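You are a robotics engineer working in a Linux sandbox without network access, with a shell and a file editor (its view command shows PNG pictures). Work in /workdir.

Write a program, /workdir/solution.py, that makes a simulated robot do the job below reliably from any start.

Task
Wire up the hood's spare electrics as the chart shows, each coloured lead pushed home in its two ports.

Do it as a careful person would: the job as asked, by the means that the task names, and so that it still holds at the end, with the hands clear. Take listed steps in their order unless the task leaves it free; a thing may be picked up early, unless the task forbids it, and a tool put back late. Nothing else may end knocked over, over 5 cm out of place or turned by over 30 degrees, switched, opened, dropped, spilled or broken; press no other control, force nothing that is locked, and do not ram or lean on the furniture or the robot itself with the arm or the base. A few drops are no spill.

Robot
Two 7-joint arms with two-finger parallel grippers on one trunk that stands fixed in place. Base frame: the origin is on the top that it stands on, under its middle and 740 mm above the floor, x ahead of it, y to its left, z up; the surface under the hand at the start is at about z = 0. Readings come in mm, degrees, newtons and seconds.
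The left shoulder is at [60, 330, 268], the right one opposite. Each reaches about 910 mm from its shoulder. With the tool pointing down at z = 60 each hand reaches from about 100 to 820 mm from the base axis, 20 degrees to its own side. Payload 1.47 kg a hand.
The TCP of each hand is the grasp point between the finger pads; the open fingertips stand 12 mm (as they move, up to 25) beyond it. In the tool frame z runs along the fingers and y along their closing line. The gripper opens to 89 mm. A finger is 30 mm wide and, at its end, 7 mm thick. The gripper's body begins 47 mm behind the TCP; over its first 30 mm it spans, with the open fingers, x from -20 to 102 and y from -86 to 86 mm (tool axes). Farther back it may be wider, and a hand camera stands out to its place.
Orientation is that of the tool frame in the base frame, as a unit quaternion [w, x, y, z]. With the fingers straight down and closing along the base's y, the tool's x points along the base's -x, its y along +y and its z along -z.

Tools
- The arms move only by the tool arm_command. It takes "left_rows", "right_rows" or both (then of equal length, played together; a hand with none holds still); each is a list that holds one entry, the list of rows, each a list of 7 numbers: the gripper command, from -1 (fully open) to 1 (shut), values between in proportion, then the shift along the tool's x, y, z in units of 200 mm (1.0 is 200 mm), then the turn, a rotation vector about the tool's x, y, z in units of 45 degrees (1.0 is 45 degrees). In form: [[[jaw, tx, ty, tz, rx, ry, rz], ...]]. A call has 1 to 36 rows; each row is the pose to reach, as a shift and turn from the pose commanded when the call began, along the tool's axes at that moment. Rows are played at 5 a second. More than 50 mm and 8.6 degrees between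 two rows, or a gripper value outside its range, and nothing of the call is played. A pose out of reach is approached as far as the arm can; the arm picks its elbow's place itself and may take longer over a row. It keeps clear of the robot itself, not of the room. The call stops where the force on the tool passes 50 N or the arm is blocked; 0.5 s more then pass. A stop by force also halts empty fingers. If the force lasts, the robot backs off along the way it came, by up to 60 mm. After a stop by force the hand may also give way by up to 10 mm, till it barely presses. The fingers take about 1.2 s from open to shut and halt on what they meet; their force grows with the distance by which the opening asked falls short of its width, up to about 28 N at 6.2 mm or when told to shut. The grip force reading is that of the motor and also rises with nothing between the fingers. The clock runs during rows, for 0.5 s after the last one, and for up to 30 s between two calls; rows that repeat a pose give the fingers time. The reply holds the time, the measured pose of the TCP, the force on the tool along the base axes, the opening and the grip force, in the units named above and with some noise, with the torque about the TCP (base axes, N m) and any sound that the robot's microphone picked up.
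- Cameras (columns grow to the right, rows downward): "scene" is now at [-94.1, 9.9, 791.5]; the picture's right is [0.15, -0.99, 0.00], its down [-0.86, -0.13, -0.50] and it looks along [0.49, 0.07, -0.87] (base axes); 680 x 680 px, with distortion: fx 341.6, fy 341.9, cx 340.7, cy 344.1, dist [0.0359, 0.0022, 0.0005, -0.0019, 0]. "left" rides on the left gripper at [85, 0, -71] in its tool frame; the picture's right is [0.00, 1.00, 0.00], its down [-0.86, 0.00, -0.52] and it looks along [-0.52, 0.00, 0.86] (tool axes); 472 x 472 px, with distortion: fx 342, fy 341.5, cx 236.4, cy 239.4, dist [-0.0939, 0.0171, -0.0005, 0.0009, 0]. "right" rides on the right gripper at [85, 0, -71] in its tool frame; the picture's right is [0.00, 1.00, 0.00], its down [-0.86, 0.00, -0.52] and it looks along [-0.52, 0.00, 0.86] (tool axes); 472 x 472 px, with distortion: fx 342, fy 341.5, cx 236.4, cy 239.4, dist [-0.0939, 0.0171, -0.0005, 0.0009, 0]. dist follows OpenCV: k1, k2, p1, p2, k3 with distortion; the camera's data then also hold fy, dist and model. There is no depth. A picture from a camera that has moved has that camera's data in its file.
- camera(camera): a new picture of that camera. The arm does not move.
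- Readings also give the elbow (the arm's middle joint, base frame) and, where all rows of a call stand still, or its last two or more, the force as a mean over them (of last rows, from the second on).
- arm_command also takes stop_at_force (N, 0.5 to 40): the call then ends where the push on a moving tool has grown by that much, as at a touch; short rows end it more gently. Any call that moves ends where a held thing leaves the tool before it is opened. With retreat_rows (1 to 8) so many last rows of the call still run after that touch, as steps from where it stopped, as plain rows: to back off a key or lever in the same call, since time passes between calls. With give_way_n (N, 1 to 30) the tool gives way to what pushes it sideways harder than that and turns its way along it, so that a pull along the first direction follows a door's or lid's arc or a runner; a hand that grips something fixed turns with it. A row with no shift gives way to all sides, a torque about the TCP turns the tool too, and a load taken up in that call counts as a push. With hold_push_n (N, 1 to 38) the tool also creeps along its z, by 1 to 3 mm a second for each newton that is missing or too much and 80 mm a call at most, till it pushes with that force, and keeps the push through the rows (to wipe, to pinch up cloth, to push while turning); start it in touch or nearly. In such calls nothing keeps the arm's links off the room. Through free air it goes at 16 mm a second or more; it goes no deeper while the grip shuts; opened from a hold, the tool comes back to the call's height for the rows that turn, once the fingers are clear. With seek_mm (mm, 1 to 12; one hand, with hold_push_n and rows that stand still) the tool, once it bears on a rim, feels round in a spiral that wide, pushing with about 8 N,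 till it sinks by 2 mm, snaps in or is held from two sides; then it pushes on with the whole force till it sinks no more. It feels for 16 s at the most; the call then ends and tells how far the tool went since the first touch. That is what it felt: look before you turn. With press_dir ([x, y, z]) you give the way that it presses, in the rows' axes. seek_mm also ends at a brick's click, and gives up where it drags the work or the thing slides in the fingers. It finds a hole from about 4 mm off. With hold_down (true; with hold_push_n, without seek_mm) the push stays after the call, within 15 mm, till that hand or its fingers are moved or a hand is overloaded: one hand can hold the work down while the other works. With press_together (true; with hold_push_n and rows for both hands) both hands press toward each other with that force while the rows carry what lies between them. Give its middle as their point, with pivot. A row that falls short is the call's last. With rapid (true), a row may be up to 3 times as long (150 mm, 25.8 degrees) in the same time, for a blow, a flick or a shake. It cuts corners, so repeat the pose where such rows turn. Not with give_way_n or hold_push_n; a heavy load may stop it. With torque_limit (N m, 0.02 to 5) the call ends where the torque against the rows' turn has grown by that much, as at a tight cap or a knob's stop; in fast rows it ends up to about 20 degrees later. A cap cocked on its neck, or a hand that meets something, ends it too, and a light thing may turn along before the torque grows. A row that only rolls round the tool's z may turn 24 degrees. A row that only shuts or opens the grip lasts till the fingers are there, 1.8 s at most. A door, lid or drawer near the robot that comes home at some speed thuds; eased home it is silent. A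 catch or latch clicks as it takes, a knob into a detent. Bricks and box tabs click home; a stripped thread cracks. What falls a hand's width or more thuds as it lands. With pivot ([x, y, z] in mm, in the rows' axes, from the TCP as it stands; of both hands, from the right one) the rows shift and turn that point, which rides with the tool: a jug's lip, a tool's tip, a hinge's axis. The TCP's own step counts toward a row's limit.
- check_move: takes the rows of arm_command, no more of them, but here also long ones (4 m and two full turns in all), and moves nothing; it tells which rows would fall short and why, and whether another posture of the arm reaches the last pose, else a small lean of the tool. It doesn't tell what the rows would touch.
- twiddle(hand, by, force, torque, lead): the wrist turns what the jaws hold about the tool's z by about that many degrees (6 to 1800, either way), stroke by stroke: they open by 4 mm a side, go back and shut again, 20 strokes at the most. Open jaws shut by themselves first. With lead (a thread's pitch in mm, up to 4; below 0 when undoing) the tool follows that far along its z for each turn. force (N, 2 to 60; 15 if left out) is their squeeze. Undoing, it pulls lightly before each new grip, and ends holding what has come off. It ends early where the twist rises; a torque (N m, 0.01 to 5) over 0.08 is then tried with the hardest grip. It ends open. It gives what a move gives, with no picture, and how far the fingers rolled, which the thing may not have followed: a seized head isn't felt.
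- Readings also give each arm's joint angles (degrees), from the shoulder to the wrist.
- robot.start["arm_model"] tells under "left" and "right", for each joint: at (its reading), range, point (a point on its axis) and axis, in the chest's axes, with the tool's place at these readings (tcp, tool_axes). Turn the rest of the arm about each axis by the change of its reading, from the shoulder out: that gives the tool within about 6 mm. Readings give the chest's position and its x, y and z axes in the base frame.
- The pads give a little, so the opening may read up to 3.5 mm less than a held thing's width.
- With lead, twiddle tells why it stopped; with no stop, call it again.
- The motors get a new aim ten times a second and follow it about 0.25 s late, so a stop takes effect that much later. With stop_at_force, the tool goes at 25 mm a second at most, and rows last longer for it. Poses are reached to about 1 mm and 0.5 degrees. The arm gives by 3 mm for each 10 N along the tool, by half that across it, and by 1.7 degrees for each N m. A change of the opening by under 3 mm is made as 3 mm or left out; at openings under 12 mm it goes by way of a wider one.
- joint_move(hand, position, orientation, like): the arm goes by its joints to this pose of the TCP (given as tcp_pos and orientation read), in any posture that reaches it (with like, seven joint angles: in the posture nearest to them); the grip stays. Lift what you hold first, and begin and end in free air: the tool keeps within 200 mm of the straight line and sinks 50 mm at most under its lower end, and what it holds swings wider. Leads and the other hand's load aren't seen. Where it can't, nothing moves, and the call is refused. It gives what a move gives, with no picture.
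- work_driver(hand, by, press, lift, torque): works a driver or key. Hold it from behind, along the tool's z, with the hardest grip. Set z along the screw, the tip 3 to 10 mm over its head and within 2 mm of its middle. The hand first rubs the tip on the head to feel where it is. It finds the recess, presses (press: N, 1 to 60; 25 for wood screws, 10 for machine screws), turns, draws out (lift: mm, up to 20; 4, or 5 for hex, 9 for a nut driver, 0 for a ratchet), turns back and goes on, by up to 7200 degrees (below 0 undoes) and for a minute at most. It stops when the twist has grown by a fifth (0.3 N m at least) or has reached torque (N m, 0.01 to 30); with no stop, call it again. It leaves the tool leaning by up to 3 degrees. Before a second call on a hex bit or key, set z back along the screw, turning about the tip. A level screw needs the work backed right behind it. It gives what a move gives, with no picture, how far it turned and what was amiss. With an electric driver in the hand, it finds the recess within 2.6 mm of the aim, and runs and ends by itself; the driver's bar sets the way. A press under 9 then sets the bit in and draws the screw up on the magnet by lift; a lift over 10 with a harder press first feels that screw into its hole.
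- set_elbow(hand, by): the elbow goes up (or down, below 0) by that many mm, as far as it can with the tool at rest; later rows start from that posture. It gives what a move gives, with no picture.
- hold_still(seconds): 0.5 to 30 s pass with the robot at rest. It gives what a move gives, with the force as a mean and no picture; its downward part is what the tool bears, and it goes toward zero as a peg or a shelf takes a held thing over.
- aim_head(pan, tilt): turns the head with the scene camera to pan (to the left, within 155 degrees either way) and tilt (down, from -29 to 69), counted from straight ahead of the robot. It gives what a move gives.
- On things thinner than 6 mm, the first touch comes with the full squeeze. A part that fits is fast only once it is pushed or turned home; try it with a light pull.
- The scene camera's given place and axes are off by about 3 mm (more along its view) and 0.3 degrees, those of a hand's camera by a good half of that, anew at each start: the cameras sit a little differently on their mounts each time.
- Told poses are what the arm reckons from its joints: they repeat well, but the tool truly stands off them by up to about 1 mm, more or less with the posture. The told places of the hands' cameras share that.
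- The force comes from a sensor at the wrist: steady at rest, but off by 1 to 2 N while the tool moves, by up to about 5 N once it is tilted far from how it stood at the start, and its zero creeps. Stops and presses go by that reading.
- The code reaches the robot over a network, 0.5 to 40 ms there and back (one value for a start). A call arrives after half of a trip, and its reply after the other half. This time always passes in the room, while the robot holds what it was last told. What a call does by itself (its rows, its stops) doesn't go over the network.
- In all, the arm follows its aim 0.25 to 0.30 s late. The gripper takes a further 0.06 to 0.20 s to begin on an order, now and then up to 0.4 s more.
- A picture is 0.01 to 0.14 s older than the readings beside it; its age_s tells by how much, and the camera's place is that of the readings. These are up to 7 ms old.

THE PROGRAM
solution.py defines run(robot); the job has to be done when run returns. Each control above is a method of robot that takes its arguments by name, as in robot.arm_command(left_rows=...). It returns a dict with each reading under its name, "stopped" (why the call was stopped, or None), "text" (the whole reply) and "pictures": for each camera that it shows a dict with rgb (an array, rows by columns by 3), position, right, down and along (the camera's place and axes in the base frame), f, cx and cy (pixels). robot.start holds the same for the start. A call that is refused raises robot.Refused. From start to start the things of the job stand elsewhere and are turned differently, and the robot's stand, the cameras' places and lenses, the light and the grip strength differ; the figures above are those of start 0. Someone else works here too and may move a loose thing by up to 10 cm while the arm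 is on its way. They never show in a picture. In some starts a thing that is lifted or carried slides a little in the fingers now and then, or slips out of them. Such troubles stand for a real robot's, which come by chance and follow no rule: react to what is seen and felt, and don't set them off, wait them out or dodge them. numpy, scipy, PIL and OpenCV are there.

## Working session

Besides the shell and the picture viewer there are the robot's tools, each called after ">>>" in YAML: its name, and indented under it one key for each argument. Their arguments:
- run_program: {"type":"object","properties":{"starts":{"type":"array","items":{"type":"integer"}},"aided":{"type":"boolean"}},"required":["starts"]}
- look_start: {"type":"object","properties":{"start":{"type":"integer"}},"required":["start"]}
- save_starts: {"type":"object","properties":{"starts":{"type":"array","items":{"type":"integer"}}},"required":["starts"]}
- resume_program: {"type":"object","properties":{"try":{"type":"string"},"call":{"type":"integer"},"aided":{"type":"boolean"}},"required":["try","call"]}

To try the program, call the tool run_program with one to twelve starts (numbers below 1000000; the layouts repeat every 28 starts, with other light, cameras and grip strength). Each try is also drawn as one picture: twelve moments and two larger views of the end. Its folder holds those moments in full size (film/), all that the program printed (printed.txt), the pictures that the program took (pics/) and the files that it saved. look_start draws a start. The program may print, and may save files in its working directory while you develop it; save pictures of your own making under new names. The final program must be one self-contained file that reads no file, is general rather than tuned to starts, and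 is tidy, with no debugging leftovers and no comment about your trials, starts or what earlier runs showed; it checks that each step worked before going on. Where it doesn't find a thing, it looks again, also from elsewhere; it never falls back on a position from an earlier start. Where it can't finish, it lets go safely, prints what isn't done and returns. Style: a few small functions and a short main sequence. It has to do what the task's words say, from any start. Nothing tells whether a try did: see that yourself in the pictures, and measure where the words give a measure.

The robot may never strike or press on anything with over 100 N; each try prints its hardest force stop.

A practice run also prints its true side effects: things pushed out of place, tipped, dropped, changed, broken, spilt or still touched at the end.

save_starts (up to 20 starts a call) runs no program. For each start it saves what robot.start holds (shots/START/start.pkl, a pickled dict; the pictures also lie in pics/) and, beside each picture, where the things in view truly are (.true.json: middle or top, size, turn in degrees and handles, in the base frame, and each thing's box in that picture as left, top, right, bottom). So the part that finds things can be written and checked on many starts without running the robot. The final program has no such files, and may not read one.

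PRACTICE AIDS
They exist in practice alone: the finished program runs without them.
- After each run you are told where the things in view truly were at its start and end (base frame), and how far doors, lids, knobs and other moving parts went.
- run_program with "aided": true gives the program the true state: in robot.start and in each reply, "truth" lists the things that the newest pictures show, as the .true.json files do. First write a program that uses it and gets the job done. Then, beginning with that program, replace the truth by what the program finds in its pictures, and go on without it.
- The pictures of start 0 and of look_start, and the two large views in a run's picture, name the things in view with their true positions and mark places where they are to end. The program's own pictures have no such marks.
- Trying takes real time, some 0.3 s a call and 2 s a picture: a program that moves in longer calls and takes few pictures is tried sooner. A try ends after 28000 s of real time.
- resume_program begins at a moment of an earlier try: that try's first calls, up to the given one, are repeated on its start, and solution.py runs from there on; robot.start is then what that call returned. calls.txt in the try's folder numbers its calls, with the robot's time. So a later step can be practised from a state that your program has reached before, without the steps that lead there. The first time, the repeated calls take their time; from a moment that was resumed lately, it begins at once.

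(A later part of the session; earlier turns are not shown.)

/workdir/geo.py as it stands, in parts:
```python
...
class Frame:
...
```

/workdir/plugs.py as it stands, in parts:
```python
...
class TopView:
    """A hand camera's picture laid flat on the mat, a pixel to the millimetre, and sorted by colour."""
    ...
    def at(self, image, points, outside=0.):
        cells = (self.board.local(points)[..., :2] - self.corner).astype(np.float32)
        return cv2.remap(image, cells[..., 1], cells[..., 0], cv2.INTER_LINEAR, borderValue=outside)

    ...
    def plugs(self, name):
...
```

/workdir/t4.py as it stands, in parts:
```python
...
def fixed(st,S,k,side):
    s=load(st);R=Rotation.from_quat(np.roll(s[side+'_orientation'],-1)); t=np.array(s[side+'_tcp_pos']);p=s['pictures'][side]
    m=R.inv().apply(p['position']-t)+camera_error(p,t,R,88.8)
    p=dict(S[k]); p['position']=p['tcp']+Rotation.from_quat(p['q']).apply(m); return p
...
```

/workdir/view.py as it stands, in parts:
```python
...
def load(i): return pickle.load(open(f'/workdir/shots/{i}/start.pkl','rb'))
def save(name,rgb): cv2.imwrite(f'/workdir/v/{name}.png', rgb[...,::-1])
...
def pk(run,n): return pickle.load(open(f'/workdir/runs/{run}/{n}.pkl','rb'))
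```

```bash
cd /workdir && cat geo.py calib.py ports.py
```

```text
import numpy as np, cv2
from scipy import ndimage, optimize
from scipy.spatial.transform import Rotation

UP = np.array([0., 0., 1.])
BOX_TOP = 72.0
MAT, WOOD = (100, 117, 108), (115, 88, 55)
# Patches on the tops of the units: from and to (ahead of the face), from and to (left), colour.
TOPS = [(0, 85, -350, 385, (70, 62, 52)), (0, 85, 275, 385, (190, 190, 188)),
        (48, 73, 331, 372, (165, 38, 35)), (0, 85, 179, 261, (175, 172, 138)),
        (0, 85, -160, 160, (115, 118, 130)), (42, 79, -99, 100, (180, 180, 175)),
        (0, 85, -350, -180, (48, 50, 54))]

def heading(yaw):
    return np.array([np.cos(np.radians(yaw)), np.sin(np.radians(yaw)), 0.])

class Frame:
    def __init__(self, origin, yaw):
        self.origin, self.yaw = np.array([origin[0], origin[1], 0.]), yaw
        self.axes = np.array([heading(yaw), heading(yaw + 90), UP])
    def at(self, ahead, left=0., up=0.):
        return self.origin + np.stack(np.broadcast_arrays(ahead, left, up), -1) @ self.axes
    def local(self, point):
        return (point - self.origin) @ self.axes.T

def project(pic, points):
    x, y, z = np.moveaxis((points - pic['position']) @ np.array([pic['right'], pic['down'], pic['along']]).T, -1, 0)
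    z = np.maximum(z, 0.4 * np.hypot(x, y) + 1e-6)
    x, y = x / z, y / z
    k1, k2, p1, p2, k3 = pic['dist']
    r2 = x * x + y * y
    gain = 1 + r2 * (k1 + r2 * (k2 + r2 * k3))
    return np.stack([pic['cx'] + pic['f'] * (x * gain + 2 * p1 * x * y + p2 * (r2 + 2 * x * x)),
                     pic['cy'] + pic['fy'] * (y * gain + 2 * p2 * x * y + p1 * (r2 + 2 * y * y))], -1)

def sample(pic, image, points, outside=np.nan):
    uv = project(pic, points).astype(np.float32)
    return cv2.remap(image, uv[..., 0], uv[..., 1], cv2.INTER_LINEAR, borderValue=(outside,) * 4)

def log_colour(rgb):
    return np.log(np.asarray(rgb, np.float32) + 12)


def board_model():
    """Points on the units' tops and faces and on the mat before them, with their colours."""
    v = np.arange(-368., 405, 4)
    rows = [(a, BOX_TOP) for a in range(2, 85, 4)] + [(0, z) for z in range(16, 70, 8)]
    rows += [(-3, 9)] + [(a, 0) for a in range(-26, -10, 4)]
    points = np.array([np.stack(np.broadcast_arrays(a, v, z), -1) for a, z in rows], float)
    colours = np.full(points.shape, MAT)
    colours[points[..., 2] == 9] = WOOD
    a, v, z = np.moveaxis(points, -1, 0)
    for a0, a1, v0, v1, colour in TOPS:
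        colours[(a >= a0) & (a < a1) & (v >= v0) & (v < v1) & (z > 12)] = colour
    return points, log_colour(colours)

def detail(image):
    """Colour and brightness with slow changes of the light taken out."""
    image = image + 2 * (image - image.mean(-1, keepdims=True))
    return image - cv2.blur(image, (41, 41))

def find_board(pic):
    points, colours = board_model()
    model, image = detail(colours), log_colour(pic['rgb'])
    tops = points[:, 0, 2] == BOX_TOP
    a, v = np.meshgrid(np.arange(100, 800, 4.), np.arange(-800, 800, 4.), indexing='ij')

    def rough(yaw):
        turned = Frame((0, 0), yaw)
        view = detail(sample(pic, image, turned.at(a, v, BOX_TOP), 4.5))
        _, score, _, (j, i) = cv2.minMaxLoc(cv2.matchTemplate(view, model[tops], cv2.TM_CCOEFF_NORMED))
        return score, *turned.at(a[i, j] - points[0, 0, 0], v[i, j] - points[0, 0, 1])[:2], yaw

    def misfit(pose):
        view = detail(sample(pic, image, Frame(pose, pose[2]).at(*np.moveaxis(points, -1, 0)), 4.5))
        return -np.corrcoef(view.ravel(), model.ravel())[0, 1]

    best = np.array(max(map(rough, np.arange(-90, 90, 3.)))[1:])
    fit = optimize.minimize(misfit, best, method='Nelder-Mead', options=dict(
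        initial_simplex=best + np.vstack([np.zeros(3), np.diag([12, 8, 2])]), xatol=0.1))
    return Frame(fit.x, fit.x[2]), -fit.fun
from geo import *
# The open finger as the hand camera sees it: corners (tool x, z) in the plane of its pad.
FINGER = np.array([(-14.3, -24), (-14.3, 10.4), (14.2, 10.4), (25.7, -0.9), (25.7, -25)])

def camera_error(pic, position, rotation, width):
    """How far the hand camera sits off its told place, from the outline of the open fingers."""
    edge = np.diff(FINGER, axis=0)[:, None]
    along = FINGER[:-1, None] + np.linspace(.2, .8, 15)[:, None] * edge
    outward = edge[..., ::-1] * (-1, 1) / np.linalg.norm(edge, axis=-1, keepdims=True)
    xz = np.array([along + outward, along - outward]).reshape(2, -1, 2)
    points = np.concatenate([np.insert(xz, 1, y, -1) for y in (width / 2, -width / 2)], 1)
    grey = log_colour(pic['rgb']).mean(-1)
    error = np.zeros(3)
    for blur in (4, 1.2):
        image = cv2.GaussianBlur(grey, (0, 0), blur)

        def misfit(shift):
            out, inside = sample(pic, image, position + (points - shift) @ rotation.as_matrix().T)
            return -np.nanmean(out - inside)
        error = optimize.minimize(misfit, error, method='Nelder-Mead', options=dict(
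            initial_simplex=error + np.eye(4, 3), xatol=.05)).x
    return error
from calib import *
PORT_Z = 42.
PORTS = np.r_[360, 330, 300, 235, 205, 135:-136:-30, -205:-326:-30].astype(float)
CHART = dict(green=(70, 130, 80), purple=(100, 60, 150), brown=(115, 85, 65), pink=(235, 150, 185),
             blue=(50, 90, 175), red=(195, 45, 50), white=(235, 235, 235), yellow=(235, 205, 60),
             black=(45, 45, 48), orange=(230, 125, 55))

def tone(rgb, ground):
    """Lightness, redness and blueness of a colour against the ground that it lies on."""
    r, g, b = np.moveaxis(np.log((rgb / ground + .1) / 1.1), -1, 0)
    return np.stack([(r + g + b) / 3, r - g, b - g], -1).astype(np.float32)

def polish(misfit, start, steps):
    simplex = start + np.eye(len(start) + 1, len(start), -1) * steps
    return optimize.minimize(misfit, start, method='Nelder-Mead', options=dict(initial_simplex=simplex, xatol=.02, fatol=1e-4))

def fit_ports(board, pics):
    """The board's frame refined on the row of port holes, and the share of the holes in view that fit."""
    maps = []
    for pic in pics:
        grey = log_colour(pic['rgb']).mean(-1)
        maps.append(np.tanh(8 * (cv2.GaussianBlur(grey, (0, 0), 4) - cv2.GaussianBlur(grey, (0, 0), 2))))

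    def moved(x):
        return Frame(board.at(x[0], x[1]), board.yaw + x[2])

    def holes(x):
        points = moved(x).at(0, PORTS[None], PORT_Z)
        return np.concatenate([sample(pic, dark, points)[0] for pic, dark in zip(pics, maps)])

    def misfit(x):
        return -np.nansum(holes(x))

    grid = np.mgrid[-14:15:2, -10:11:2, -1.5:1.6:.5].reshape(3, -1).T
    best = polish(misfit, min(grid, key=misfit), (1, 1, .2)).x
    seen = holes(best)
    return moved(best), np.mean(seen[np.isfinite(seen)] > .25)

def read_chart(pic, board):
    """Each colour's two ports, from the row of coloured dots under the chart's port names."""
    h, v = np.meshgrid(np.arange(30, -50, -1.), np.arange(290, -290, -1.), indexing='ij')
    view = sample(pic, pic['rgb'], board.at(218 + .342 * h, v, 275 + .94 * h), 0)
    paper = cv2.morphologyEx(cv2.blur(view, (3, 3)), cv2.MORPH_CLOSE, np.ones((41, 41))) + 1.
    ink = tone(cv2.blur(view, (3, 7)), paper)
    palette = tone(np.array(list(CHART.values())), 235.)
    unlike = np.linalg.norm((ink[:, :, None] - palette) * (.7, 1, 1), axis=-1)

    def reading(row, first, scale):
        cost = unlike[row, np.round(first + scale * (PORTS[0] - PORTS)).astype(int)]
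        colours = optimize.linear_sum_assignment(cost.repeat(2, 1))[1] // 2
        return cost[np.arange(len(PORTS)), colours].mean(), colours, cost.argmin(1)

    cost, colours, nearest = min((reading(row, first, scale) for row in range(10, 70, 3) for first in range(30, 190)
                               for scale in (.525, .53, .535, .54, .545)), key=lambda r: r[0])
    if np.sum(colours != nearest) > 1:
        return None
    return {name: PORTS[colours == k] for k, name in enumerate(CHART)}
```

```bash
cd /workdir && cat kin.py hand.py plugs.py view.py dbg.py t6.py solution.py
```

```text
import numpy as np
from scipy.spatial.transform import Rotation
class Chain:
    def __init__(s, model, chest):
        s.at=np.radians(model['at']); s.points=np.array(model['point'])+chest; s.axes=np.array(model['axis'])
        s.axes/=np.linalg.norm(s.axes,axis=1,keepdims=True)
        s.tcp=np.array(model['tcp'])+chest; s.R=Rotation.from_matrix(np.array(model['tool_axes']).T).as_matrix()
        s.lo,s.hi=np.radians(model['range']).T
    def fk(s,q):
        R,t=np.eye(3),np.zeros(3); P,A=[],[]
        for p,a,T in zip(s.points,s.axes,Rotation.from_rotvec(s.axes*(q-s.at)[:,None]).as_matrix()):
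            P.append(R@p+t); A.append(R@a)
            t=t+R@(p-T@p); R=R@T
        return R@s.tcp+t,R@s.R,np.array(P),np.array(A)
    def step(s,q,p,R,W=np.ones(7),bias=None,it=20):
        for _ in range(it):
            p0,R0,P,A=s.fk(q)
            e=np.r_[(p-p0)/1000,Rotation.from_matrix(R@R0.T).as_rotvec()*0.3]
            if np.linalg.norm(e)<1e-4: break
            J=np.vstack([np.cross(A,p0-P).T/1000,A.T*0.3]); w=W.copy()
            for _ in range(3):
                Jw=J*w; dq=w*(Jw.T@np.linalg.solve(Jw@Jw.T+1e-5*np.eye(6),e))
                out=((q+dq>s.hi)|(q+dq<s.lo))&(w>0)
                if not out.any(): break
                w[out]=0
            q=q+dq
        return q

def pose(position, yaw, pitch=0.):
    """The tool at a position, its camera looking along yaw, its fingers pitched forward."""
    return np.array(position, float), Rotation.from_euler('ZY', [yaw, 180 - pitch], degrees=True)

class Hand:
    def __init__(self, robot, side):
        self.robot, self.side, self.opening = robot, side, 89.
        self.read(robot.start)
        self.aim = self.position, self.rotation

    def read(self, reply):
        self.reply = reply
        self.position = np.array(reply[self.side + '_tcp_pos'])
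        self.rotation = Rotation.from_quat(np.roll(reply[self.side + '_orientation'], -1))
        self.force = np.array(reply[self.side + '_wrist_force'])
        self.width = reply[self.side + '_gripper_width']

    def rows(self, path, pace):
        jaw, rows = max(-1., 1 - self.opening / 44.6), []
        p0, r0 = p, r = self.aim
        for goal, facing in path:
            turn = (r.inv() * facing).as_rotvec()
            n = int(max(np.linalg.norm(goal - p) / pace, np.degrees(np.linalg.norm(turn)) / 8.4)) + 1
            for k in np.arange(1, n + 1) / n:
                shift = r0.inv().apply(p + k * (goal - p) - p0) / 200
                spin = (r0.inv() * r * Rotation.from_rotvec(k * turn)).as_rotvec(degrees=True) / 45
                rows.append([jaw, *shift.tolist(), *spin.tolist()])
            p, r = goal, facing
        return {self.side + '_rows': [rows]}

    def move(self, *path, opening=None, pace=48, **options):
        if opening is not None: self.opening = opening
        t=time.time()
        self.read(self.robot.arm_command(**self.rows(path, pace), **options))
        p, r = path[-1]
        if self.reply['stopped']: p, r = self.position, self.rotation
        self.aim = p, r
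        print(self.side, 'move', path[-1][0].round(1), 'err', (self.position-path[-1][0]).round(1), (r.inv()*self.rotation).as_rotvec(degrees=True).round(1), 'j', self.reply[self.side+'_joint angles'], 'el', self.reply[self.side+'_elbow'], 't', self.reply['clock'], 'real %.1f'%(time.time()-t), [l for l in self.reply['text'].split('\n')[16:] if not l.startswith(('chest','head','right_e'))])

    def look(self):
        return self.robot.camera(camera=self.side)['pictures'][self.side]
from ports import *
from collections import namedtuple
# Tones of the leads against the mat.
LEADS = dict(green=(-.2, -.42, -.35), purple=(-.14, .38, .58), brown=(-.37, .36, -.21), pink=(.24, .48, .18),
             blue=(-.17, -.27, .48), red=(-.31, 1., .03), white=(.57, .11, .04), yellow=(.03, .25, -.98),
             black=(-.92, .07, .0), orange=(-.18, .59, -.62))
PLUG_Z = 6.
Plug = namedtuple('Plug', 'middle yaw score')

def plug_shape():
    """Points along and across a plug, counted from its body's middle, weighted for and against."""
    s, t = np.mgrid[-34:18, -10:11].astype(float)
    half = np.interp(s, [-34, -24, -23, -13, -12, 12, 13], [1.6, 1.6, 2.6, 4.3, 6, 6, -9])
    inside = abs(t) <= half
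    weight = inside / inside.sum() - ~inside * (abs(t) > half + 1) / (~inside * (abs(t) > half + 1)).sum()
    return s, t, weight

class TopView:
    """A hand camera's picture laid flat on the mat, a pixel to the millimetre, and sorted by colour."""

    def __init__(self, pic, board):
        self.board, self.eye = board, board.local(pic['position'])
        reach = int(.7 * self.eye[2])
        self.corner = np.round(self.eye[:2]) - (reach * .7, reach)
        a, v = np.mgrid[:1.4 * reach, :2 * reach] + self.corner[:, None, None]
        points = board.at(a, v, PLUG_Z)
        column, row = np.moveaxis(project(pic, points), -1, 0)
        self.known = ((row > 2) & (row < 265) & (abs(column - 235.5) < 233) & (abs(v) < 600)
                      & ~((a > -9) & (v > -372) & (v < 407)) & (a < 15))
        rgb = sample(pic, cv2.GaussianBlur(pic['rgb'], (0, 0), .7), points, 0)
        nearest = ndimage.distance_transform_edt(~self.known, return_indices=True)[1]
        mirror = np.clip(2 * nearest - np.indices(a.shape), 0, np.array(a.shape)[:, None, None] - 1)
        mirror = np.where(self.known[tuple(mirror)], mirror, nearest)
        seen = tone(rgb, cv2.medianBlur(rgb[tuple(mirror)], 51) + 1.)
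        tones = np.array(list(LEADS.values()), np.float32)
        unlike = np.linalg.norm((seen[:, :, None] - tones) * (.5, 1, 1), axis=-1) / (.7 + np.linalg.norm(tones * (.5, 1, 1), axis=-1))
        shade = np.clip(seen[..., :1], -.3, .1) * (1, 0, 0)
        bare = np.linalg.norm((seen - shade) * (.5, 1, 1), axis=-1) / .9
        odds = np.exp(-30 * np.dstack([unlike, bare]))
        self.share = (odds / odds.sum(-1, keepdims=True) * self.known[..., None]).astype(np.float32)
        self.rgb = rgb

    def at(self, image, points, outside=0.):
        cells = (self.board.local(points)[..., :2] - self.corner).astype(np.float32)
        return cv2.remap(image, cells[..., 1], cells[..., 0], cv2.INTER_LINEAR, borderValue=outside)

    def colour(self, name):
        return np.ascontiguousarray(self.share[..., list(LEADS).index(name)])

    def plugs(self, name):
        image, (s, t, weight), found = self.colour(name), plug_shape(), []
        solid = cv2.blur(image, (9, 9))
        smooth = cv2.GaussianBlur(image, (0, 0), .8)

        def misfit(x):
            return -np.sum(weight * self.at(smooth, Frame(x, x[2]).at(s, t)))

        for _ in range(5):
            cell = np.unravel_index(solid.argmax(), solid.shape)
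            if solid[cell] < .6:
                break
            spot = self.board.at(*(self.corner + cell))
            first = min(([*(spot + d * heading(yaw))[:2], yaw] for yaw in range(0, 360, 10) for d in range(-12, 13, 4)), key=misfit)
            fit = polish(misfit, np.array(first), (2, 2, 5))
            middle = np.array([*fit.x[:2], PLUG_Z])
            for point in (spot, middle):
                cv2.circle(solid, np.round(self.board.local(point)[:2] - self.corner)[::-1].astype(int), 12, 0, -1)
            if -fit.fun > .4 and all(np.linalg.norm(middle - p.middle) > 9 for p in found):
                found.append(Plug(middle, (fit.x[2] + 180) % 360 - 180, -fit.fun))
        return sorted(found, key=lambda p: -p.score)[:2]
import pickle, numpy as np, cv2
def load(i): return pickle.load(open(f'/workdir/shots/{i}/start.pkl','rb'))
def save(name,rgb): cv2.imwrite(f'/workdir/v/{name}.png', rgb[...,::-1])
def rays(p, pts):
    pts=np.asarray(pts,float)
    d=pts-np.array(p['position'])
    x=d@np.array(p['right']); y=d@np.array(p['down']); z=d@np.array(p['along'])
    x=x/z;y=y/z
    k1,k2,p1,p2,k3=p['dist']
    r2=x*x+y*y
    rad=1+k1*r2+k2*r2*r2+k3*r2**3
    xd=x*rad+2*p1*x*y+p2*(r2+2*x*x); yd=y*rad+p1*(r2+2*y*y)+2*p2*x*y
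    return np.stack([p['f']*xd+p['cx'],p['fy']*yd+p['cy']],-1)
def ortho(p,x0,x1,y0,y1,z=0,res=1.0):
    X,Y=np.meshgrid(np.arange(x1,x0,-res),np.arange(y1,y0,-res),indexing='ij')
    uv=rays(p,np.stack([X,Y,0*X+z],-1)).astype(np.float32)
    return cv2.remap(p['rgb'],uv[...,0],uv[...,1],cv2.INTER_CUBIC)
def ray(p,uv):
    uv=np.asarray(uv,float).reshape(-1,1,2)
    K=np.array([[p['f'],0,p['cx']],[0,p['fy'],p['cy']],[0,0,1]])
    n=cv2.undistortPointsIter(uv,K,np.array(p['dist']),None,None,(3,30,1e-9)).reshape(-1,2)
    d=n[:,:1]*p['right']+n[:,1:]*p['down']+p['along']
    return d/np.linalg.norm(d,axis=1,keepdims=True)
def tri(os,ds):
    A=sum(np.eye(3)-np.outer(d,d) for d in ds); b=sum((np.eye(3)-np.outer(d,d))@o for o,d in zip(os,ds))
    return np.linalg.solve(A,b)
def plane(p,o,u,v,W,H,res):
    a,b=np.meshgrid(np.arange(W)*res,np.arange(H)*res)
    uv=rays(p,np.array(o)+a[...,None]*np.array(u)+b[...,None]*np.array(v)).astype(np.float32)
    return cv2.remap(p['rgb'],uv[...,0],uv[...,1],cv2.INTER_CUBIC)
def pk(run,n): return pickle.load(open(f'/workdir/runs/{run}/{n}.pkl','rb'))
import numpy as np, cv2
PAL=np.array([(0,200,0),(150,0,220),(130,70,20),(255,140,200),(0,60,255),(255,0,0),(255,255,255),(255,230,0),(0,0,0),(255,130,0),(110,125,120)],np.float32)
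def draw(V,plugs,k=1.5,marks=()):
    out=[]
    for im in (np.clip(V.rgb*(110/np.median(V.rgb[V.known])),0,255).astype(np.uint8),(V.share@PAL).astype(np.uint8)):
        im=cv2.resize(np.ascontiguousarray(im[::-1,::-1]),None,fx=k,fy=k,interpolation=cv2.INTER_CUBIC)
        def px(p):
            c=V.board.local(p)[...,:2]-V.corner
            return np.round(((np.array(V.known.shape)-1-c)[...,::-1]+.5)*k-.5).astype(np.int32)
        for n,p in plugs:
            u=np.array([np.cos(np.radians(p.yaw)),np.sin(np.radians(p.yaw)),0]); w=np.array([-u[1],u[0],0])
            P=np.array([p.middle+a*u+b*w for a,b in((-12,8),(12,8),(26,0),(12,-8),(-12,-8))])
            cv2.polylines(im,[px(P)],True,(0,255,255)); cv2.putText(im,'%s%.2f'%(n[:3],p.score),tuple(px(p.middle-25*u).tolist()),0,.35,(0,255,255))
        for m in marks: cv2.polylines(im,[px(np.array(m))],False,(255,0,255))
        out.append(im)
    return out
from t4 import *
from plugs import *
from dbg import draw
import json
ims=[]
for st in (1,5,18,21):
    S=pk(f'008_start{st}','shots'); B=Frame(*S['board'])
    T=[t for t in json.load(open(f'shots/{st}/pics/000_scene.true.json'))['things'] if 'plug' in t['name']]
    for v in (380,230,80,-80,-230,-380):
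        p=fixed(st,S,f'look{v}','left' if v>0 else 'right'); t=time.time()
        V=TopView(p,B); t1=time.time(); F=[(n,q) for n in LEADS for q in V.plugs(n)]; t2=time.time()
        o=''
        for n,q in F:
            for tt in T:
                e=Frame(tt['centre'],tt['yaw']-90).local(q.middle)
                if tt['name'].startswith(n) and np.linalg.norm(e[:2])<10: o+=' %s %.1f %.1f %.0f|'%(n[:3],e[0],e[1],q.yaw-tt['yaw']+90)
        if o: print(st,v,o)
        if v in (230,-230,-380): ims+=[im[:360,:500] for im in draw(V,F)][(v==-380):] if v!=230 else [draw(V,F)[1][:360,:500]]
print(t1-t,t2-t1)
h=min(i.shape[0] for i in ims);w=min(i.shape[1] for i in ims)
save('a',np.vstack([np.hstack([i[:h,:w] for i in ims[k:k+4]]) for k in range(0,16,4)]))
import time, pickle
import numpy as np, cv2
from scipy import ndimage, optimize
from scipy.spatial.transform import Rotation

UP = np.array([0., 0., 1.])
BOX_TOP = 72.0
MAT, WOOD = (100, 117, 108), (115, 88, 55)
# Patches on the tops of the units: from and to (ahead of the face), from and to (left), colour.
TOPS = [(0, 85, -350, 385, (70, 62, 52)), (0, 85, 275, 385, (190, 190, 188)),
        (48, 73, 331, 372, (165, 38, 35)), (0, 85, 179, 261, (175, 172, 138)),
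        (0, 85, -160, 160, (115, 118, 130)), (42, 79, -99, 100, (180, 180, 175)),
        (0, 85, -350, -180, (48, 50, 54))]

def heading(yaw):
    return np.array([np.cos(np.radians(yaw)), np.sin(np.radians(yaw)), 0.])

class Frame:
    def __init__(self, origin, yaw):
        self.origin, self.yaw = np.array([origin[0], origin[1], 0.]), yaw
        self.axes = np.array([heading(yaw), heading(yaw + 90), UP])
    def at(self, ahead, left=0., up=0.):
        return self.origin + np.stack(np.broadcast_arrays(ahead, left, up), -1) @ self.axes
    def local(self, point):
        return (point - self.origin) @ self.axes.T

def project(pic, points):
    x, y, z = np.moveaxis((points - pic['position']) @ np.array([pic['right'], pic['down'], pic['along']]).T, -1, 0)
    z = np.maximum(z, 0.4 * np.hypot(x, y) + 1e-6)
    x, y = x / z, y / z
    k1, k2, p1, p2, k3 = pic['dist']
    r2 = x * x + y * y
    gain = 1 + r2 * (k1 + r2 * (k2 + r2 * k3))
    return np.stack([pic['cx'] + pic['f'] * (x * gain + 2 * p1 * x * y + p2 * (r2 + 2 * x * x)),
                     pic['cy'] + pic['fy'] * (y * gain + 2 * p2 * x * y + p1 * (r2 + 2 * y * y))], -1)

def sample(pic, image, points, outside=np.nan):
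    uv = project(pic, points).astype(np.float32)
    return cv2.remap(image, uv[..., 0], uv[..., 1], cv2.INTER_LINEAR, borderValue=(outside,) * 4)

def log_colour(rgb):
    return np.log(np.asarray(rgb, np.float32) + 12)


def board_model():
    """Points on the units' tops and faces and on the mat before them, with their colours."""
    v = np.arange(-368., 405, 4)
    rows = [(a, BOX_TOP) for a in range(2, 85, 4)] + [(0, z) for z in range(16, 70, 8)]
    rows += [(-3, 9)] + [(a, 0) for a in range(-26, -10, 4)]
    points = np.array([np.stack(np.broadcast_arrays(a, v, z), -1) for a, z in rows], float)
    colours = np.full(points.shape, MAT)
    colours[points[..., 2] == 9] = WOOD
    a, v, z = np.moveaxis(points, -1, 0)
    for a0, a1, v0, v1, colour in TOPS:
        colours[(a >= a0) & (a < a1) & (v >= v0) & (v < v1) & (z > 12)] = colour
    return points, log_colour(colours)

def detail(image):
    """Colour and brightness with slow changes of the light taken out."""
    image = image + 2 * (image - image.mean(-1, keepdims=True))
    return image - cv2.blur(image, (41, 41))

def find_board(pic):
    points, colours = board_model()
    model, image = detail(colours), log_colour(pic['rgb'])
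    tops = points[:, 0, 2] == BOX_TOP
    a, v = np.meshgrid(np.arange(100, 800, 4.), np.arange(-800, 800, 4.), indexing='ij')

    def rough(yaw):
        turned = Frame((0, 0), yaw)
        view = detail(sample(pic, image, turned.at(a, v, BOX_TOP), 4.5))
        _, score, _, (j, i) = cv2.minMaxLoc(cv2.matchTemplate(view, model[tops], cv2.TM_CCOEFF_NORMED))
        return score, *turned.at(a[i, j] - points[0, 0, 0], v[i, j] - points[0, 0, 1])[:2], yaw

    def misfit(pose):
        view = detail(sample(pic, image, Frame(pose, pose[2]).at(*np.moveaxis(points, -1, 0)), 4.5))
        return -np.corrcoef(view.ravel(), model.ravel())[0, 1]

    best = np.array(max(map(rough, np.arange(-90, 90, 3.)))[1:])
    fit = optimize.minimize(misfit, best, method='Nelder-Mead', options=dict(
        initial_simplex=best + np.vstack([np.zeros(3), np.diag([12, 8, 2])]), xatol=0.1))
    return Frame(fit.x, fit.x[2]), -fit.fun

def pose(position, yaw, pitch=0.):
    """The tool at a position, its camera looking along yaw, its fingers pitched forward."""
    return np.array(position, float), Rotation.from_euler('ZY', [yaw, 180 - pitch], degrees=True)

class Hand:
    def __init__(self, robot, side):
        self.robot, self.side, self.opening = robot, side, 89.
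        self.read(robot.start)
        self.aim = self.position, self.rotation

    def read(self, reply):
        self.reply = reply
        self.position = np.array(reply[self.side + '_tcp_pos'])
        self.rotation = Rotation.from_quat(np.roll(reply[self.side + '_orientation'], -1))
        self.force = np.array(reply[self.side + '_wrist_force'])
        self.width = reply[self.side + '_gripper_width']

    def rows(self, path, pace):
        jaw, rows = max(-1., 1 - self.opening / 44.6), []
        p0, r0 = p, r = self.aim
        for goal, facing in path:
            turn = (r.inv() * facing).as_rotvec()
            n = int(max(np.linalg.norm(goal - p) / pace, np.degrees(np.linalg.norm(turn)) / 8.4)) + 1
            for k in np.arange(1, n + 1) / n:
                shift = r0.inv().apply(p + k * (goal - p) - p0) / 200
                spin = (r0.inv() * r * Rotation.from_rotvec(k * turn)).as_rotvec(degrees=True) / 45
                rows.append([jaw, *shift.tolist(), *spin.tolist()])
            p, r = goal, facing
        return {self.side + '_rows': [rows]}

    def move(self, *path, opening=None, pace=48, **options):
        if opening is not None: self.opening = opening
        t=time.time()
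        self.read(self.robot.arm_command(**self.rows(path, pace), **options))
        p, r = path[-1]
        if self.reply['stopped']: p, r = self.position, self.rotation
        self.aim = p, r
        print(self.side, 'move', path[-1][0].round(1), 'err', (self.position-path[-1][0]).round(1), (r.inv()*self.rotation).as_rotvec(degrees=True).round(1), 'j', self.reply[self.side+'_joint angles'], 'el', self.reply[self.side+'_elbow'], 't', self.reply['clock'], 'real %.1f'%(time.time()-t), [l for l in self.reply['text'].split('\n')[16:] if not l.startswith(('chest','head','right_e'))])

    def look(self):
        return self.robot.camera(camera=self.side)['pictures'][self.side]

def run(robot):
    print('began', time.time())
    B, score = find_board(robot.start['pictures']['scene'])
    L, R = Hand(robot, 'left'), Hand(robot, 'right')
    shots = {'board': (B.origin, B.yaw)}
    def shot(h, name):
        shots[name] = h.look(); shots[name]['tcp'] = h.position; shots[name]['q'] = h.rotation.as_quat()
    for h, o, s in ((L, R, 1), (R, L, -1)):
        o.move(pose((330, -s*330, 330), 0))
        h.move(pose(B.at(-90, 0, 380), B.yaw, 42)); shot(h, h.side+'chart')
        for v in ((70, 290) if s > 0 else (-45, -255)):
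            h.move(pose(B.at(-75, v, 110), B.yaw, 25)); shot(h, f'port{v}')
        for v in (380, 230, 80):
            h.move(pose(B.at(-70, s*v, 160), B.yaw), opening=89 if v > 100 else 26); shot(h, f'look{s*v}')
        for v in (0, 200, 330, 430):
            for yaw in (-50, -25, 0):
                r = robot.check_move(**h.rows([pose(B.at(-120, s*v, 100), s*yaw), pose(B.at(-120, s*v, 26), s*yaw)], 48))
                print('check', B.at(-120, s*v, 26).round(), s*yaw, {k: v for k, v in r.items()})
        h.move(pose(B.at(-120, s*430, 100), -s*50))
        h.move(pose(B.at(-120, s*200, 150), 0), opening=89)
    pickle.dump(shots, open('shots.pkl', 'wb'))
    print('ended', time.time())
```

View /workdir/start0/pics/000_scene.png

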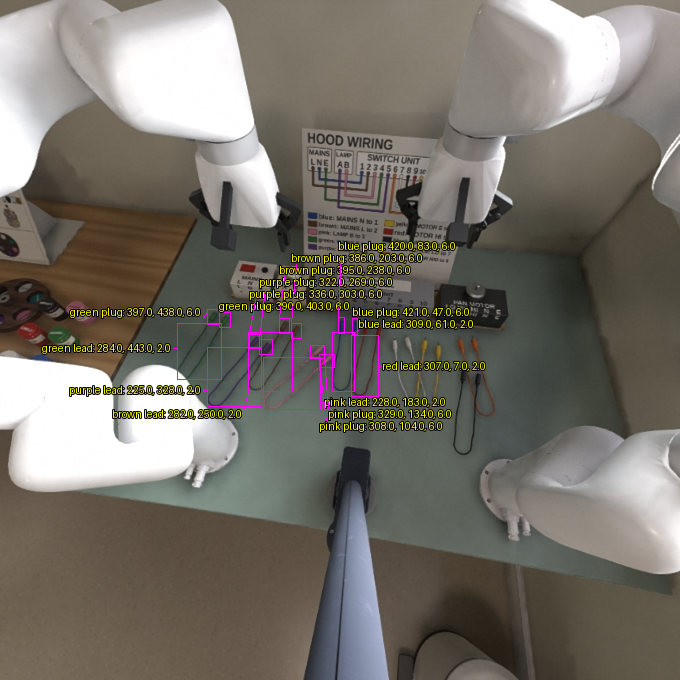

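```bash
cd /workdir && cat t4.py && ls runs && python t6.py | tail -30
```

```text
from view import *
from ports import *
import time
def fixed(st,S,k,side):
    s=load(st);R=Rotation.from_quat(np.roll(s[side+'_orientation'],-1)); t=np.array(s[side+'_tcp_pos']);p=s['pictures'][side]
    m=R.inv().apply(p['position']-t)+camera_error(p,t,R,88.8)
    p=dict(S[k]); p['position']=p['tcp']+Rotation.from_quat(p['q']).apply(m); return p
if __name__=='__main__':
  for st in (1,5,18,21):
    S=pk(f'008_start{st}','shots'); B=Frame(*S['board'])
    for side,ks in (('left',(290,70)),('right',(-45,-255))):
        pics=[fixed(st,S,f'port{k}',side) for k in ks]; t=time.time()
        F,sh=fit_ports(B,pics); print(st,side,F.origin.round(1),round(F.yaw,2),sh,round(time.time()-t,2))
        for p in pics:
            g=log_colour(p['rgb']).mean(-1); d=cv2.GaussianBlur(g,(0,0),4)-cv2.GaussianBlur(g,(0,0),2); out=''
            for v in PORTS:
                z,vv=np.meshgrid(np.arange(-3,3,.1),np.arange(-3,3,.1),indexing='ij')
                r=sample(p,d,F.at(0,v+vv,42+z))
                if np.isfinite(r).all():
                    w=np.maximum(r-0.7*r.max(),0); out+='%d:%.1f,%.1f '%(v,(w*vv).sum()/w.sum(),(w*z).sum()/w.sum())
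            print('    ',out)
002_start1
004_start0
005_start0
006_start0
008_start1
008_start18
008_start21
008_start5
1 380  gre 0.5 -0.1 0| gre 1.4 0.3 0| pur 1.4 -0.7 -1| pur 2.3 -0.6 -0|
1 230  pur 1.5 -0.1 1| pur 1.2 -0.3 0| bro 0.3 -1.1 -0| bro -0.2 -0.3 -0| pin 0.8 -0.8 -1| pin 0.9 -1.3 -1|
1 80  bro -0.2 -0.6 0| bro 0.7 -1.0 0| pin 0.3 -1.2 0| pin 0.8 -0.8 0| blu 1.8 -0.8 -1| blu 1.4 -1.1 -1|
1 -80  blu 0.3 -0.4 0| blu 0.5 -0.2 0|
5 380  gre -0.4 1.0 -0| gre 0.4 1.1 -0| pur 0.5 0.5 -1| pur 0.0 0.4 -1| bro 1.4 -0.5 -3|
5 230  gre -1.4 1.3 2| pur -1.1 0.5 -1| pur 0.1 0.3 -1| bro 0.1 -0.2 -1| bro 0.4 -0.2 -1| pin -0.8 -0.1 -0| blu 1.0 0.1 -2|
5 80  bro -1.2 1.1 0| bro -1.2 0.9 0| pin -1.3 -0.1 -1| pin -1.0 0.5 0| blu -0.4 0.4 -1| blu -0.3 0.3 -0|
5 -80  blu -0.6 -0.1 1|
18 380  gre -0.4 0.7 -0| gre 0.2 0.3 -0| pur 0.3 0.4 -1| pur -1.2 0.4 -1|
18 230  gre -1.9 -0.2 0| gre -3.9 -3.5 -154| pur -1.3 -0.2 -1| pur -1.4 -0.0 -0| bro -2.5 -0.1 0| bro -1.7 -0.5 -0| pin -0.5 -0.9 -1| pin 0.2 -1.3 -2|
18 80  bro -2.3 -0.7 1| bro -1.7 -0.3 5| pin -0.5 -1.0 -0| pin -0.2 -0.9 -0| blu -1.4 -1.5 -1| blu -1.0 -1.3 -1|
18 -80  blu 1.0 1.1 1| blu 0.4 0.6 -0|
21 380  gre 0.3 0.7 -0| gre 0.9 1.1 -0| pur 0.8 -0.1 -1| pur 0.4 -0.1 -1|
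21 230  gre 0.8 1.1 1| pur 0.6 0.0 0| pur 1.0 -0.0 -0| bro -0.1 -0.4 -1| bro -0.1 -0.5 -1| pin -1.0 -0.6 -1| pin 2.5 -0.4 -1| blu -1.3 -0.5 -1| blu -9.1 0.0 1|
21 80  bro 1.2 -1.0 -0| bro 1.5 -0.7 -1| pin -2.2 -0.2 0| pin 2.0 0.2 1| blu 1.2 -0.4 -0| blu -1.8 -0.0 0|
21 -80  blu -0.4 1.0 6|
0.03537392616271973 0.08715510368347168
```

View /workdir/v/a.png

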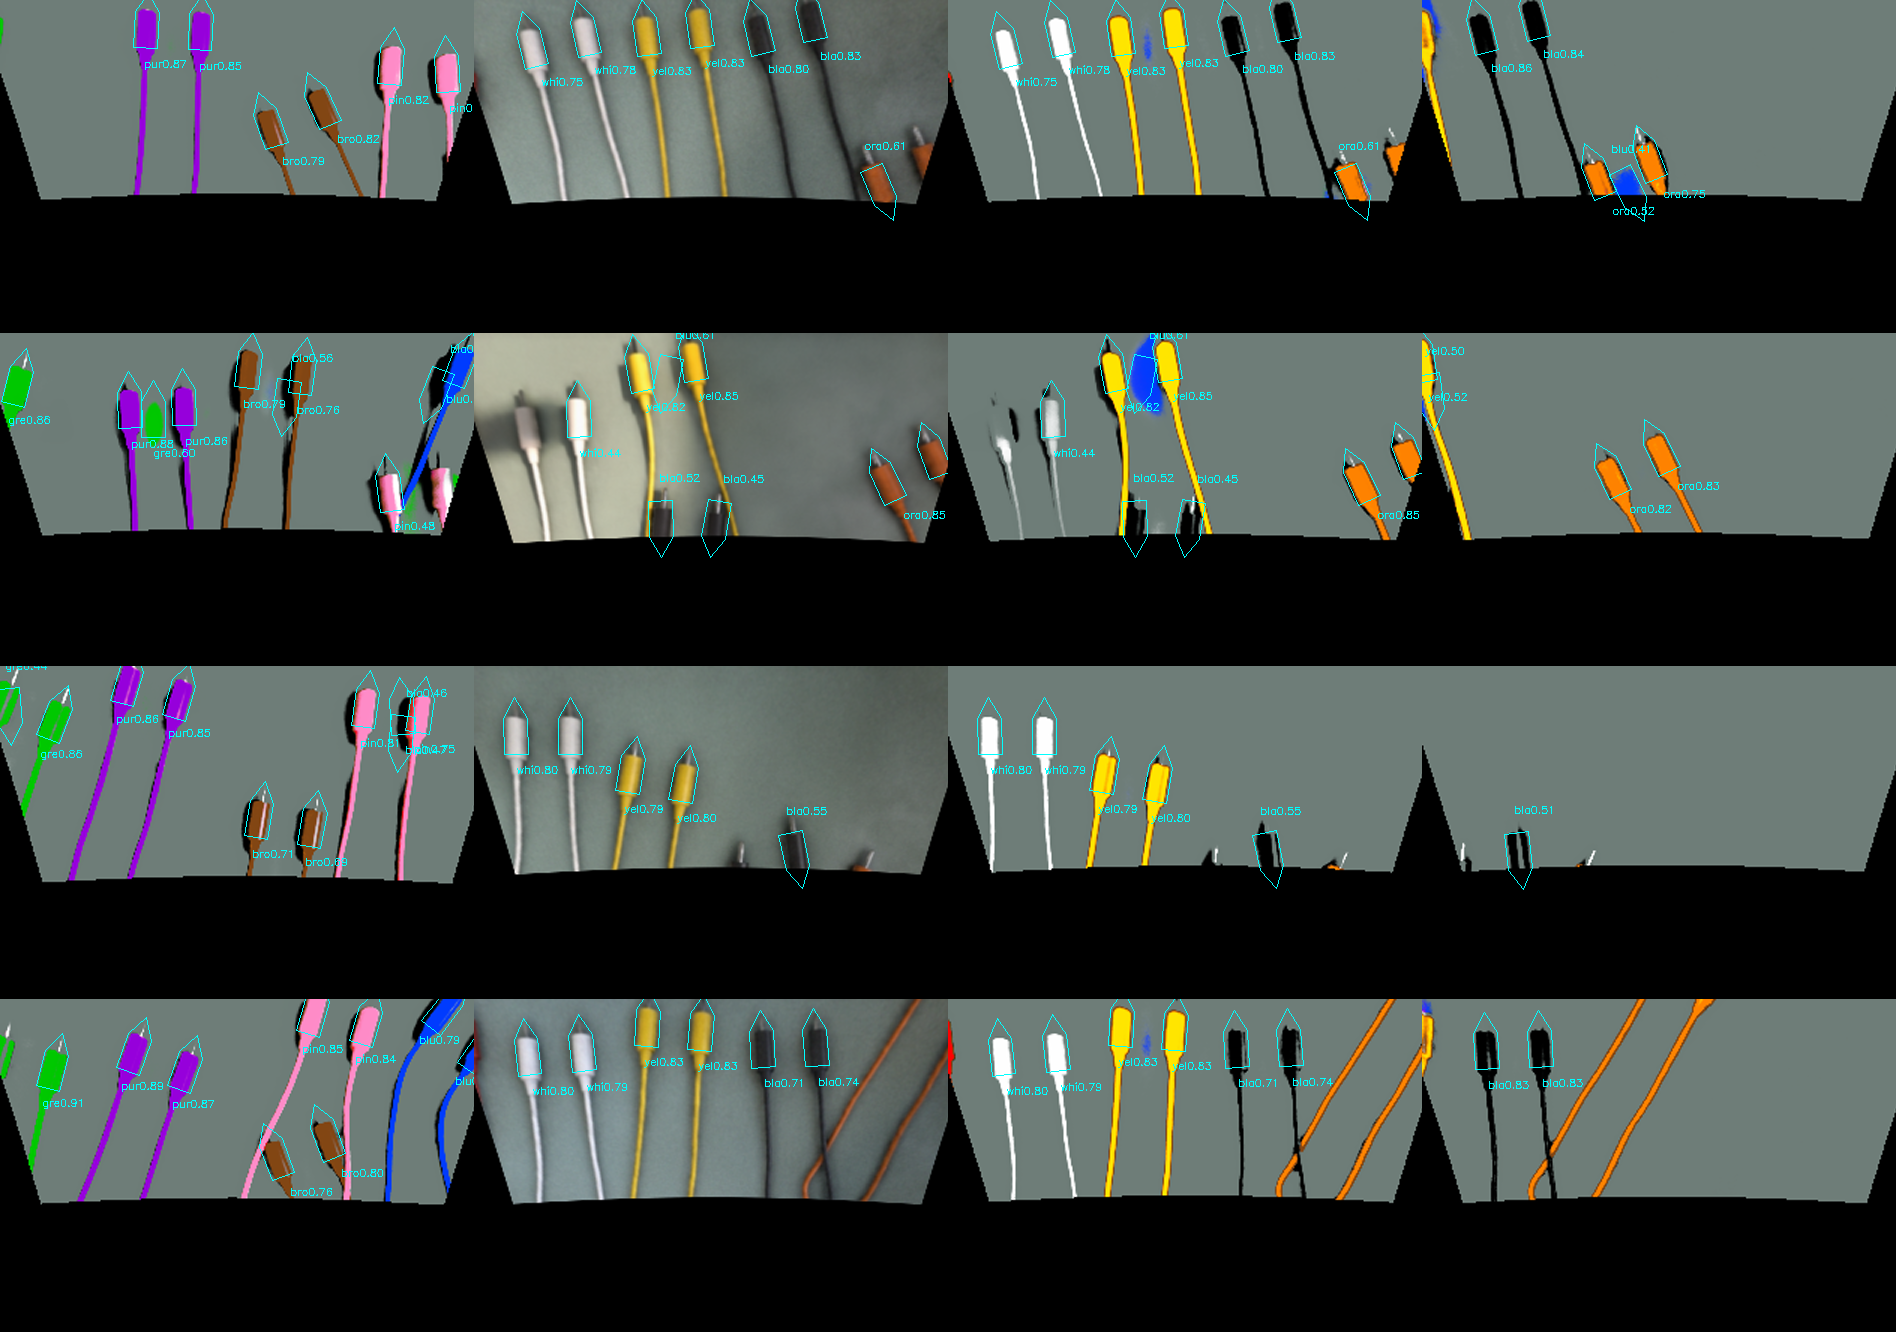

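```bash
cd /workdir && cat > t7.py <<'E'
from t4 import *
ims=[]
for st,v in ((5,-230),(5,230),(18,230),(21,-230),(5,-80),(18,80)):
    S=pk(f'008_start{st}','shots'); ims.append(cv2.resize(S[f'look{v}']['rgb'][::-1,::-1],None,fx=1.35,fy=1.35,interpolation=cv2.INTER_CUBIC))
save('a',np.vstack([np.hstack(ims[:3]),np.hstack(ims[3:])]))
E
python t7.py
```

```text
(no output)
```

View /workdir/v/a.png

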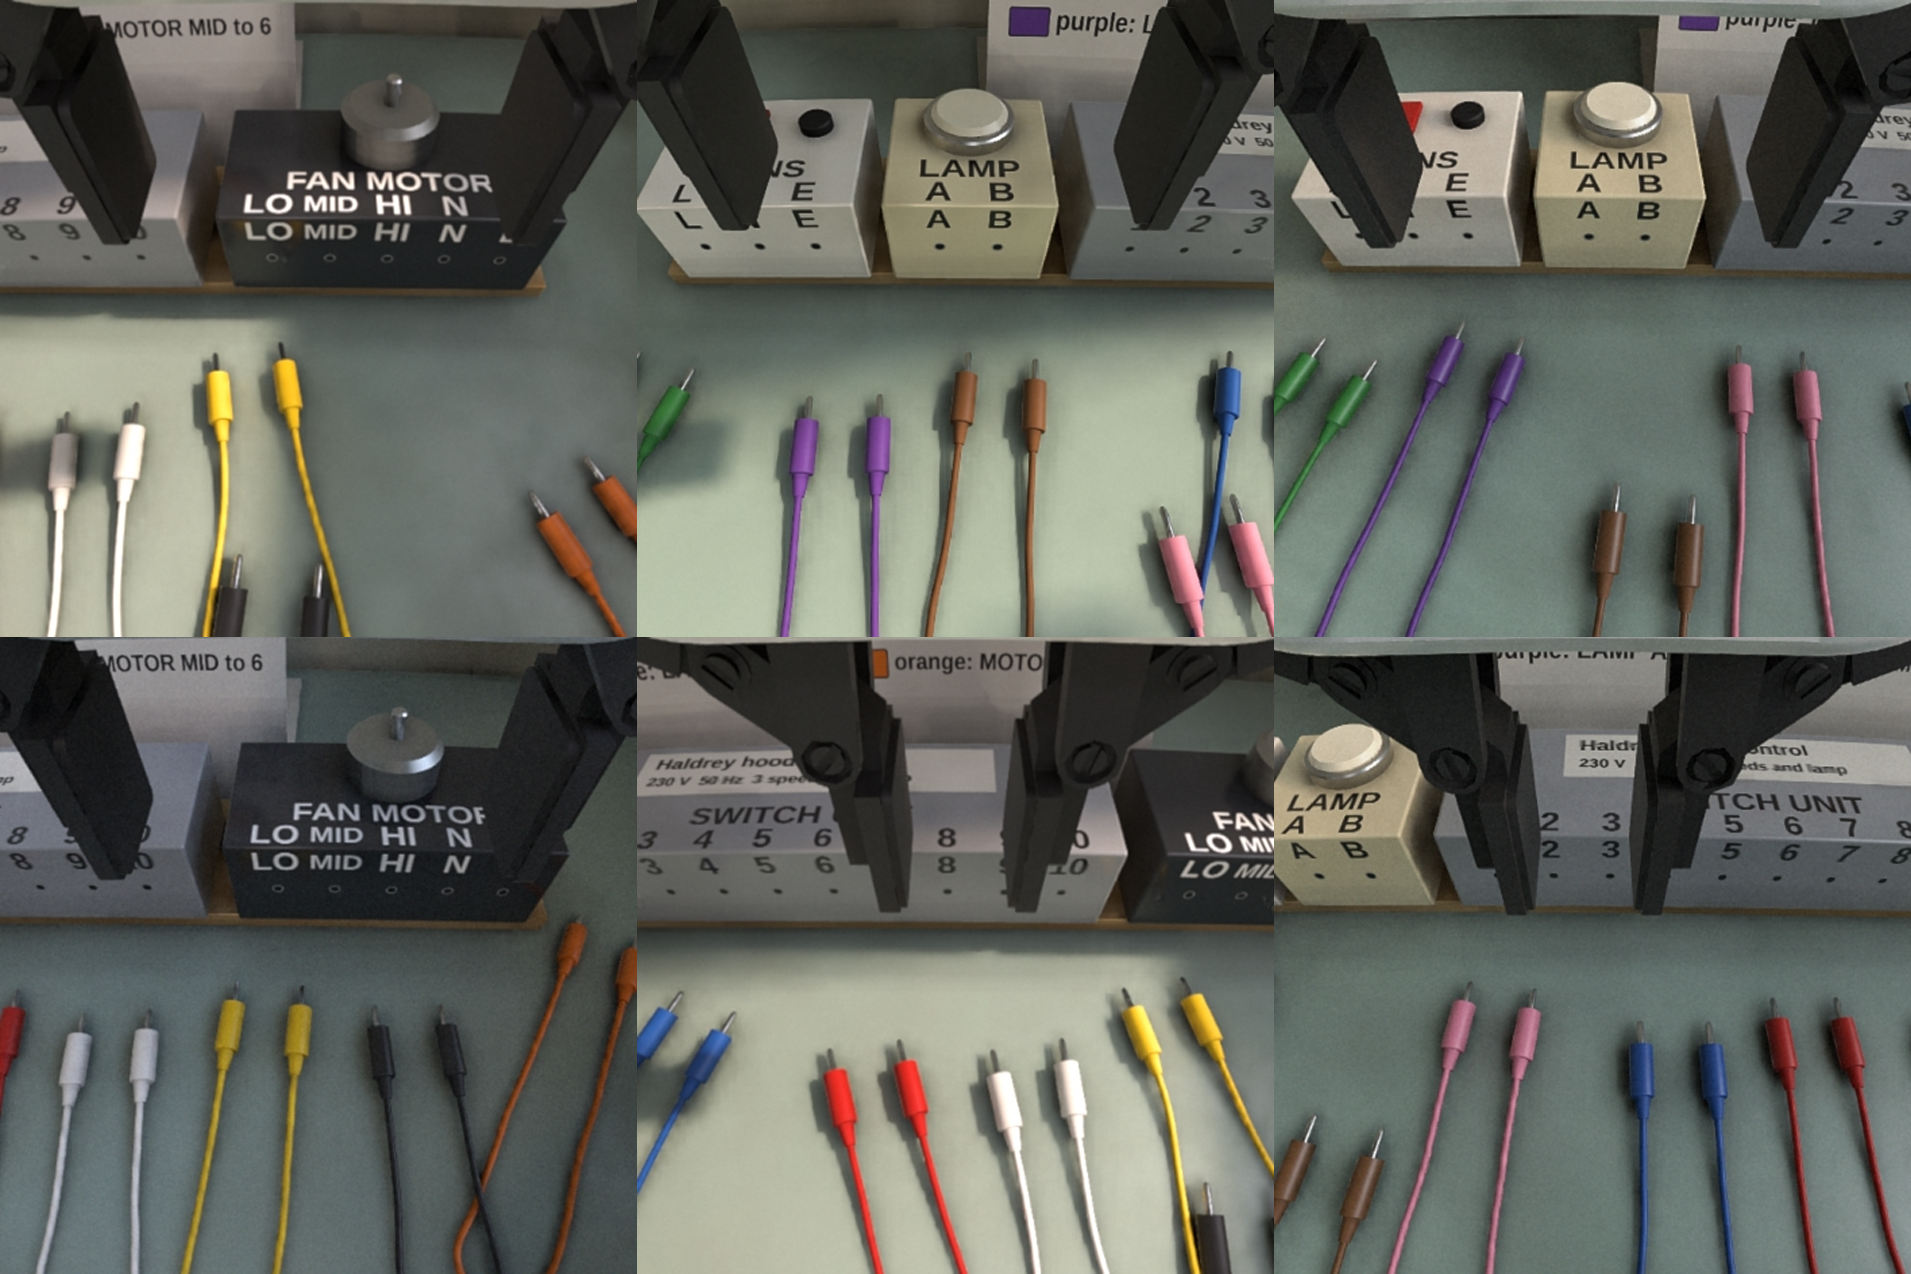

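```bash
cd /workdir && cat > t8.py <<'E'
from t4 import *
from plugs import *
np.set_printoptions(precision=2,suppress=True,linewidth=150)
s=load(0)
for side in ('left','right'):
    m=s['arm_model'][side]; print(side,{k:np.array(v).round(2).tolist() for k,v in m.items()})
for st in (1,5):
    s=load(st);S=pk(f'008_start{st}','shots')
    for side,k in (('left','look230'),('left','port70'),('right','look-230')):
        R=Rotation.from_quat(np.roll(s[side+'_orientation'],-1)); t=np.array(s[side+'_tcp_pos']);p=s['pictures'][side]
        q=S[k]; print(R.inv().apply(p['position']-t), Rotation.from_quat(q['q']).inv().apply(q['position']-q['tcp']))
for st,vs in ((5,(230,80,-80,-230)),(18,(230,-230)),(21,(-380,))):
    S=pk(f'008_start{st}','shots'); B=Frame(*S['board'])
    for v in vs:
        p=fixed(st,S,f'look{v}','left' if v>0 else 'right'); V=TopView(p,B)
        for n in ('white','pink','black','yellow','red'):
            for q in V.plugs(n)[:1]:
                F=Frame(q.middle,q.yaw); s_,t_=np.mgrid[-8:9,-18:19].astype(float)
                pr=V.at(V.rgb,F.at(s_,t_,6)).mean(0)
                print(st,v,n,'%.2f'%q.score,'in',pr[15:22].mean(0).round(),'L',pr[26:28].mean(0).round(),'R',pr[9:11].mean(0).round(),'far',pr[:2].mean(0).round())
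E
python t8.py
```

```text
Traceback (most recent call last):
  File "/workdir/t8.py", line 6, in <module>
    m=s['arm_model'][side]; print(side,{k:np.array(v).round(2).tolist() for k,v in m.items()})
                                          ~~~~~~~~~~~~~~~~~^^^
numpy._core._exceptions._UFuncOutputCastingError: Cannot cast ufunc 'multiply' output from dtype('float64') to dtype('bool') with casting rule 'same_kind'
```

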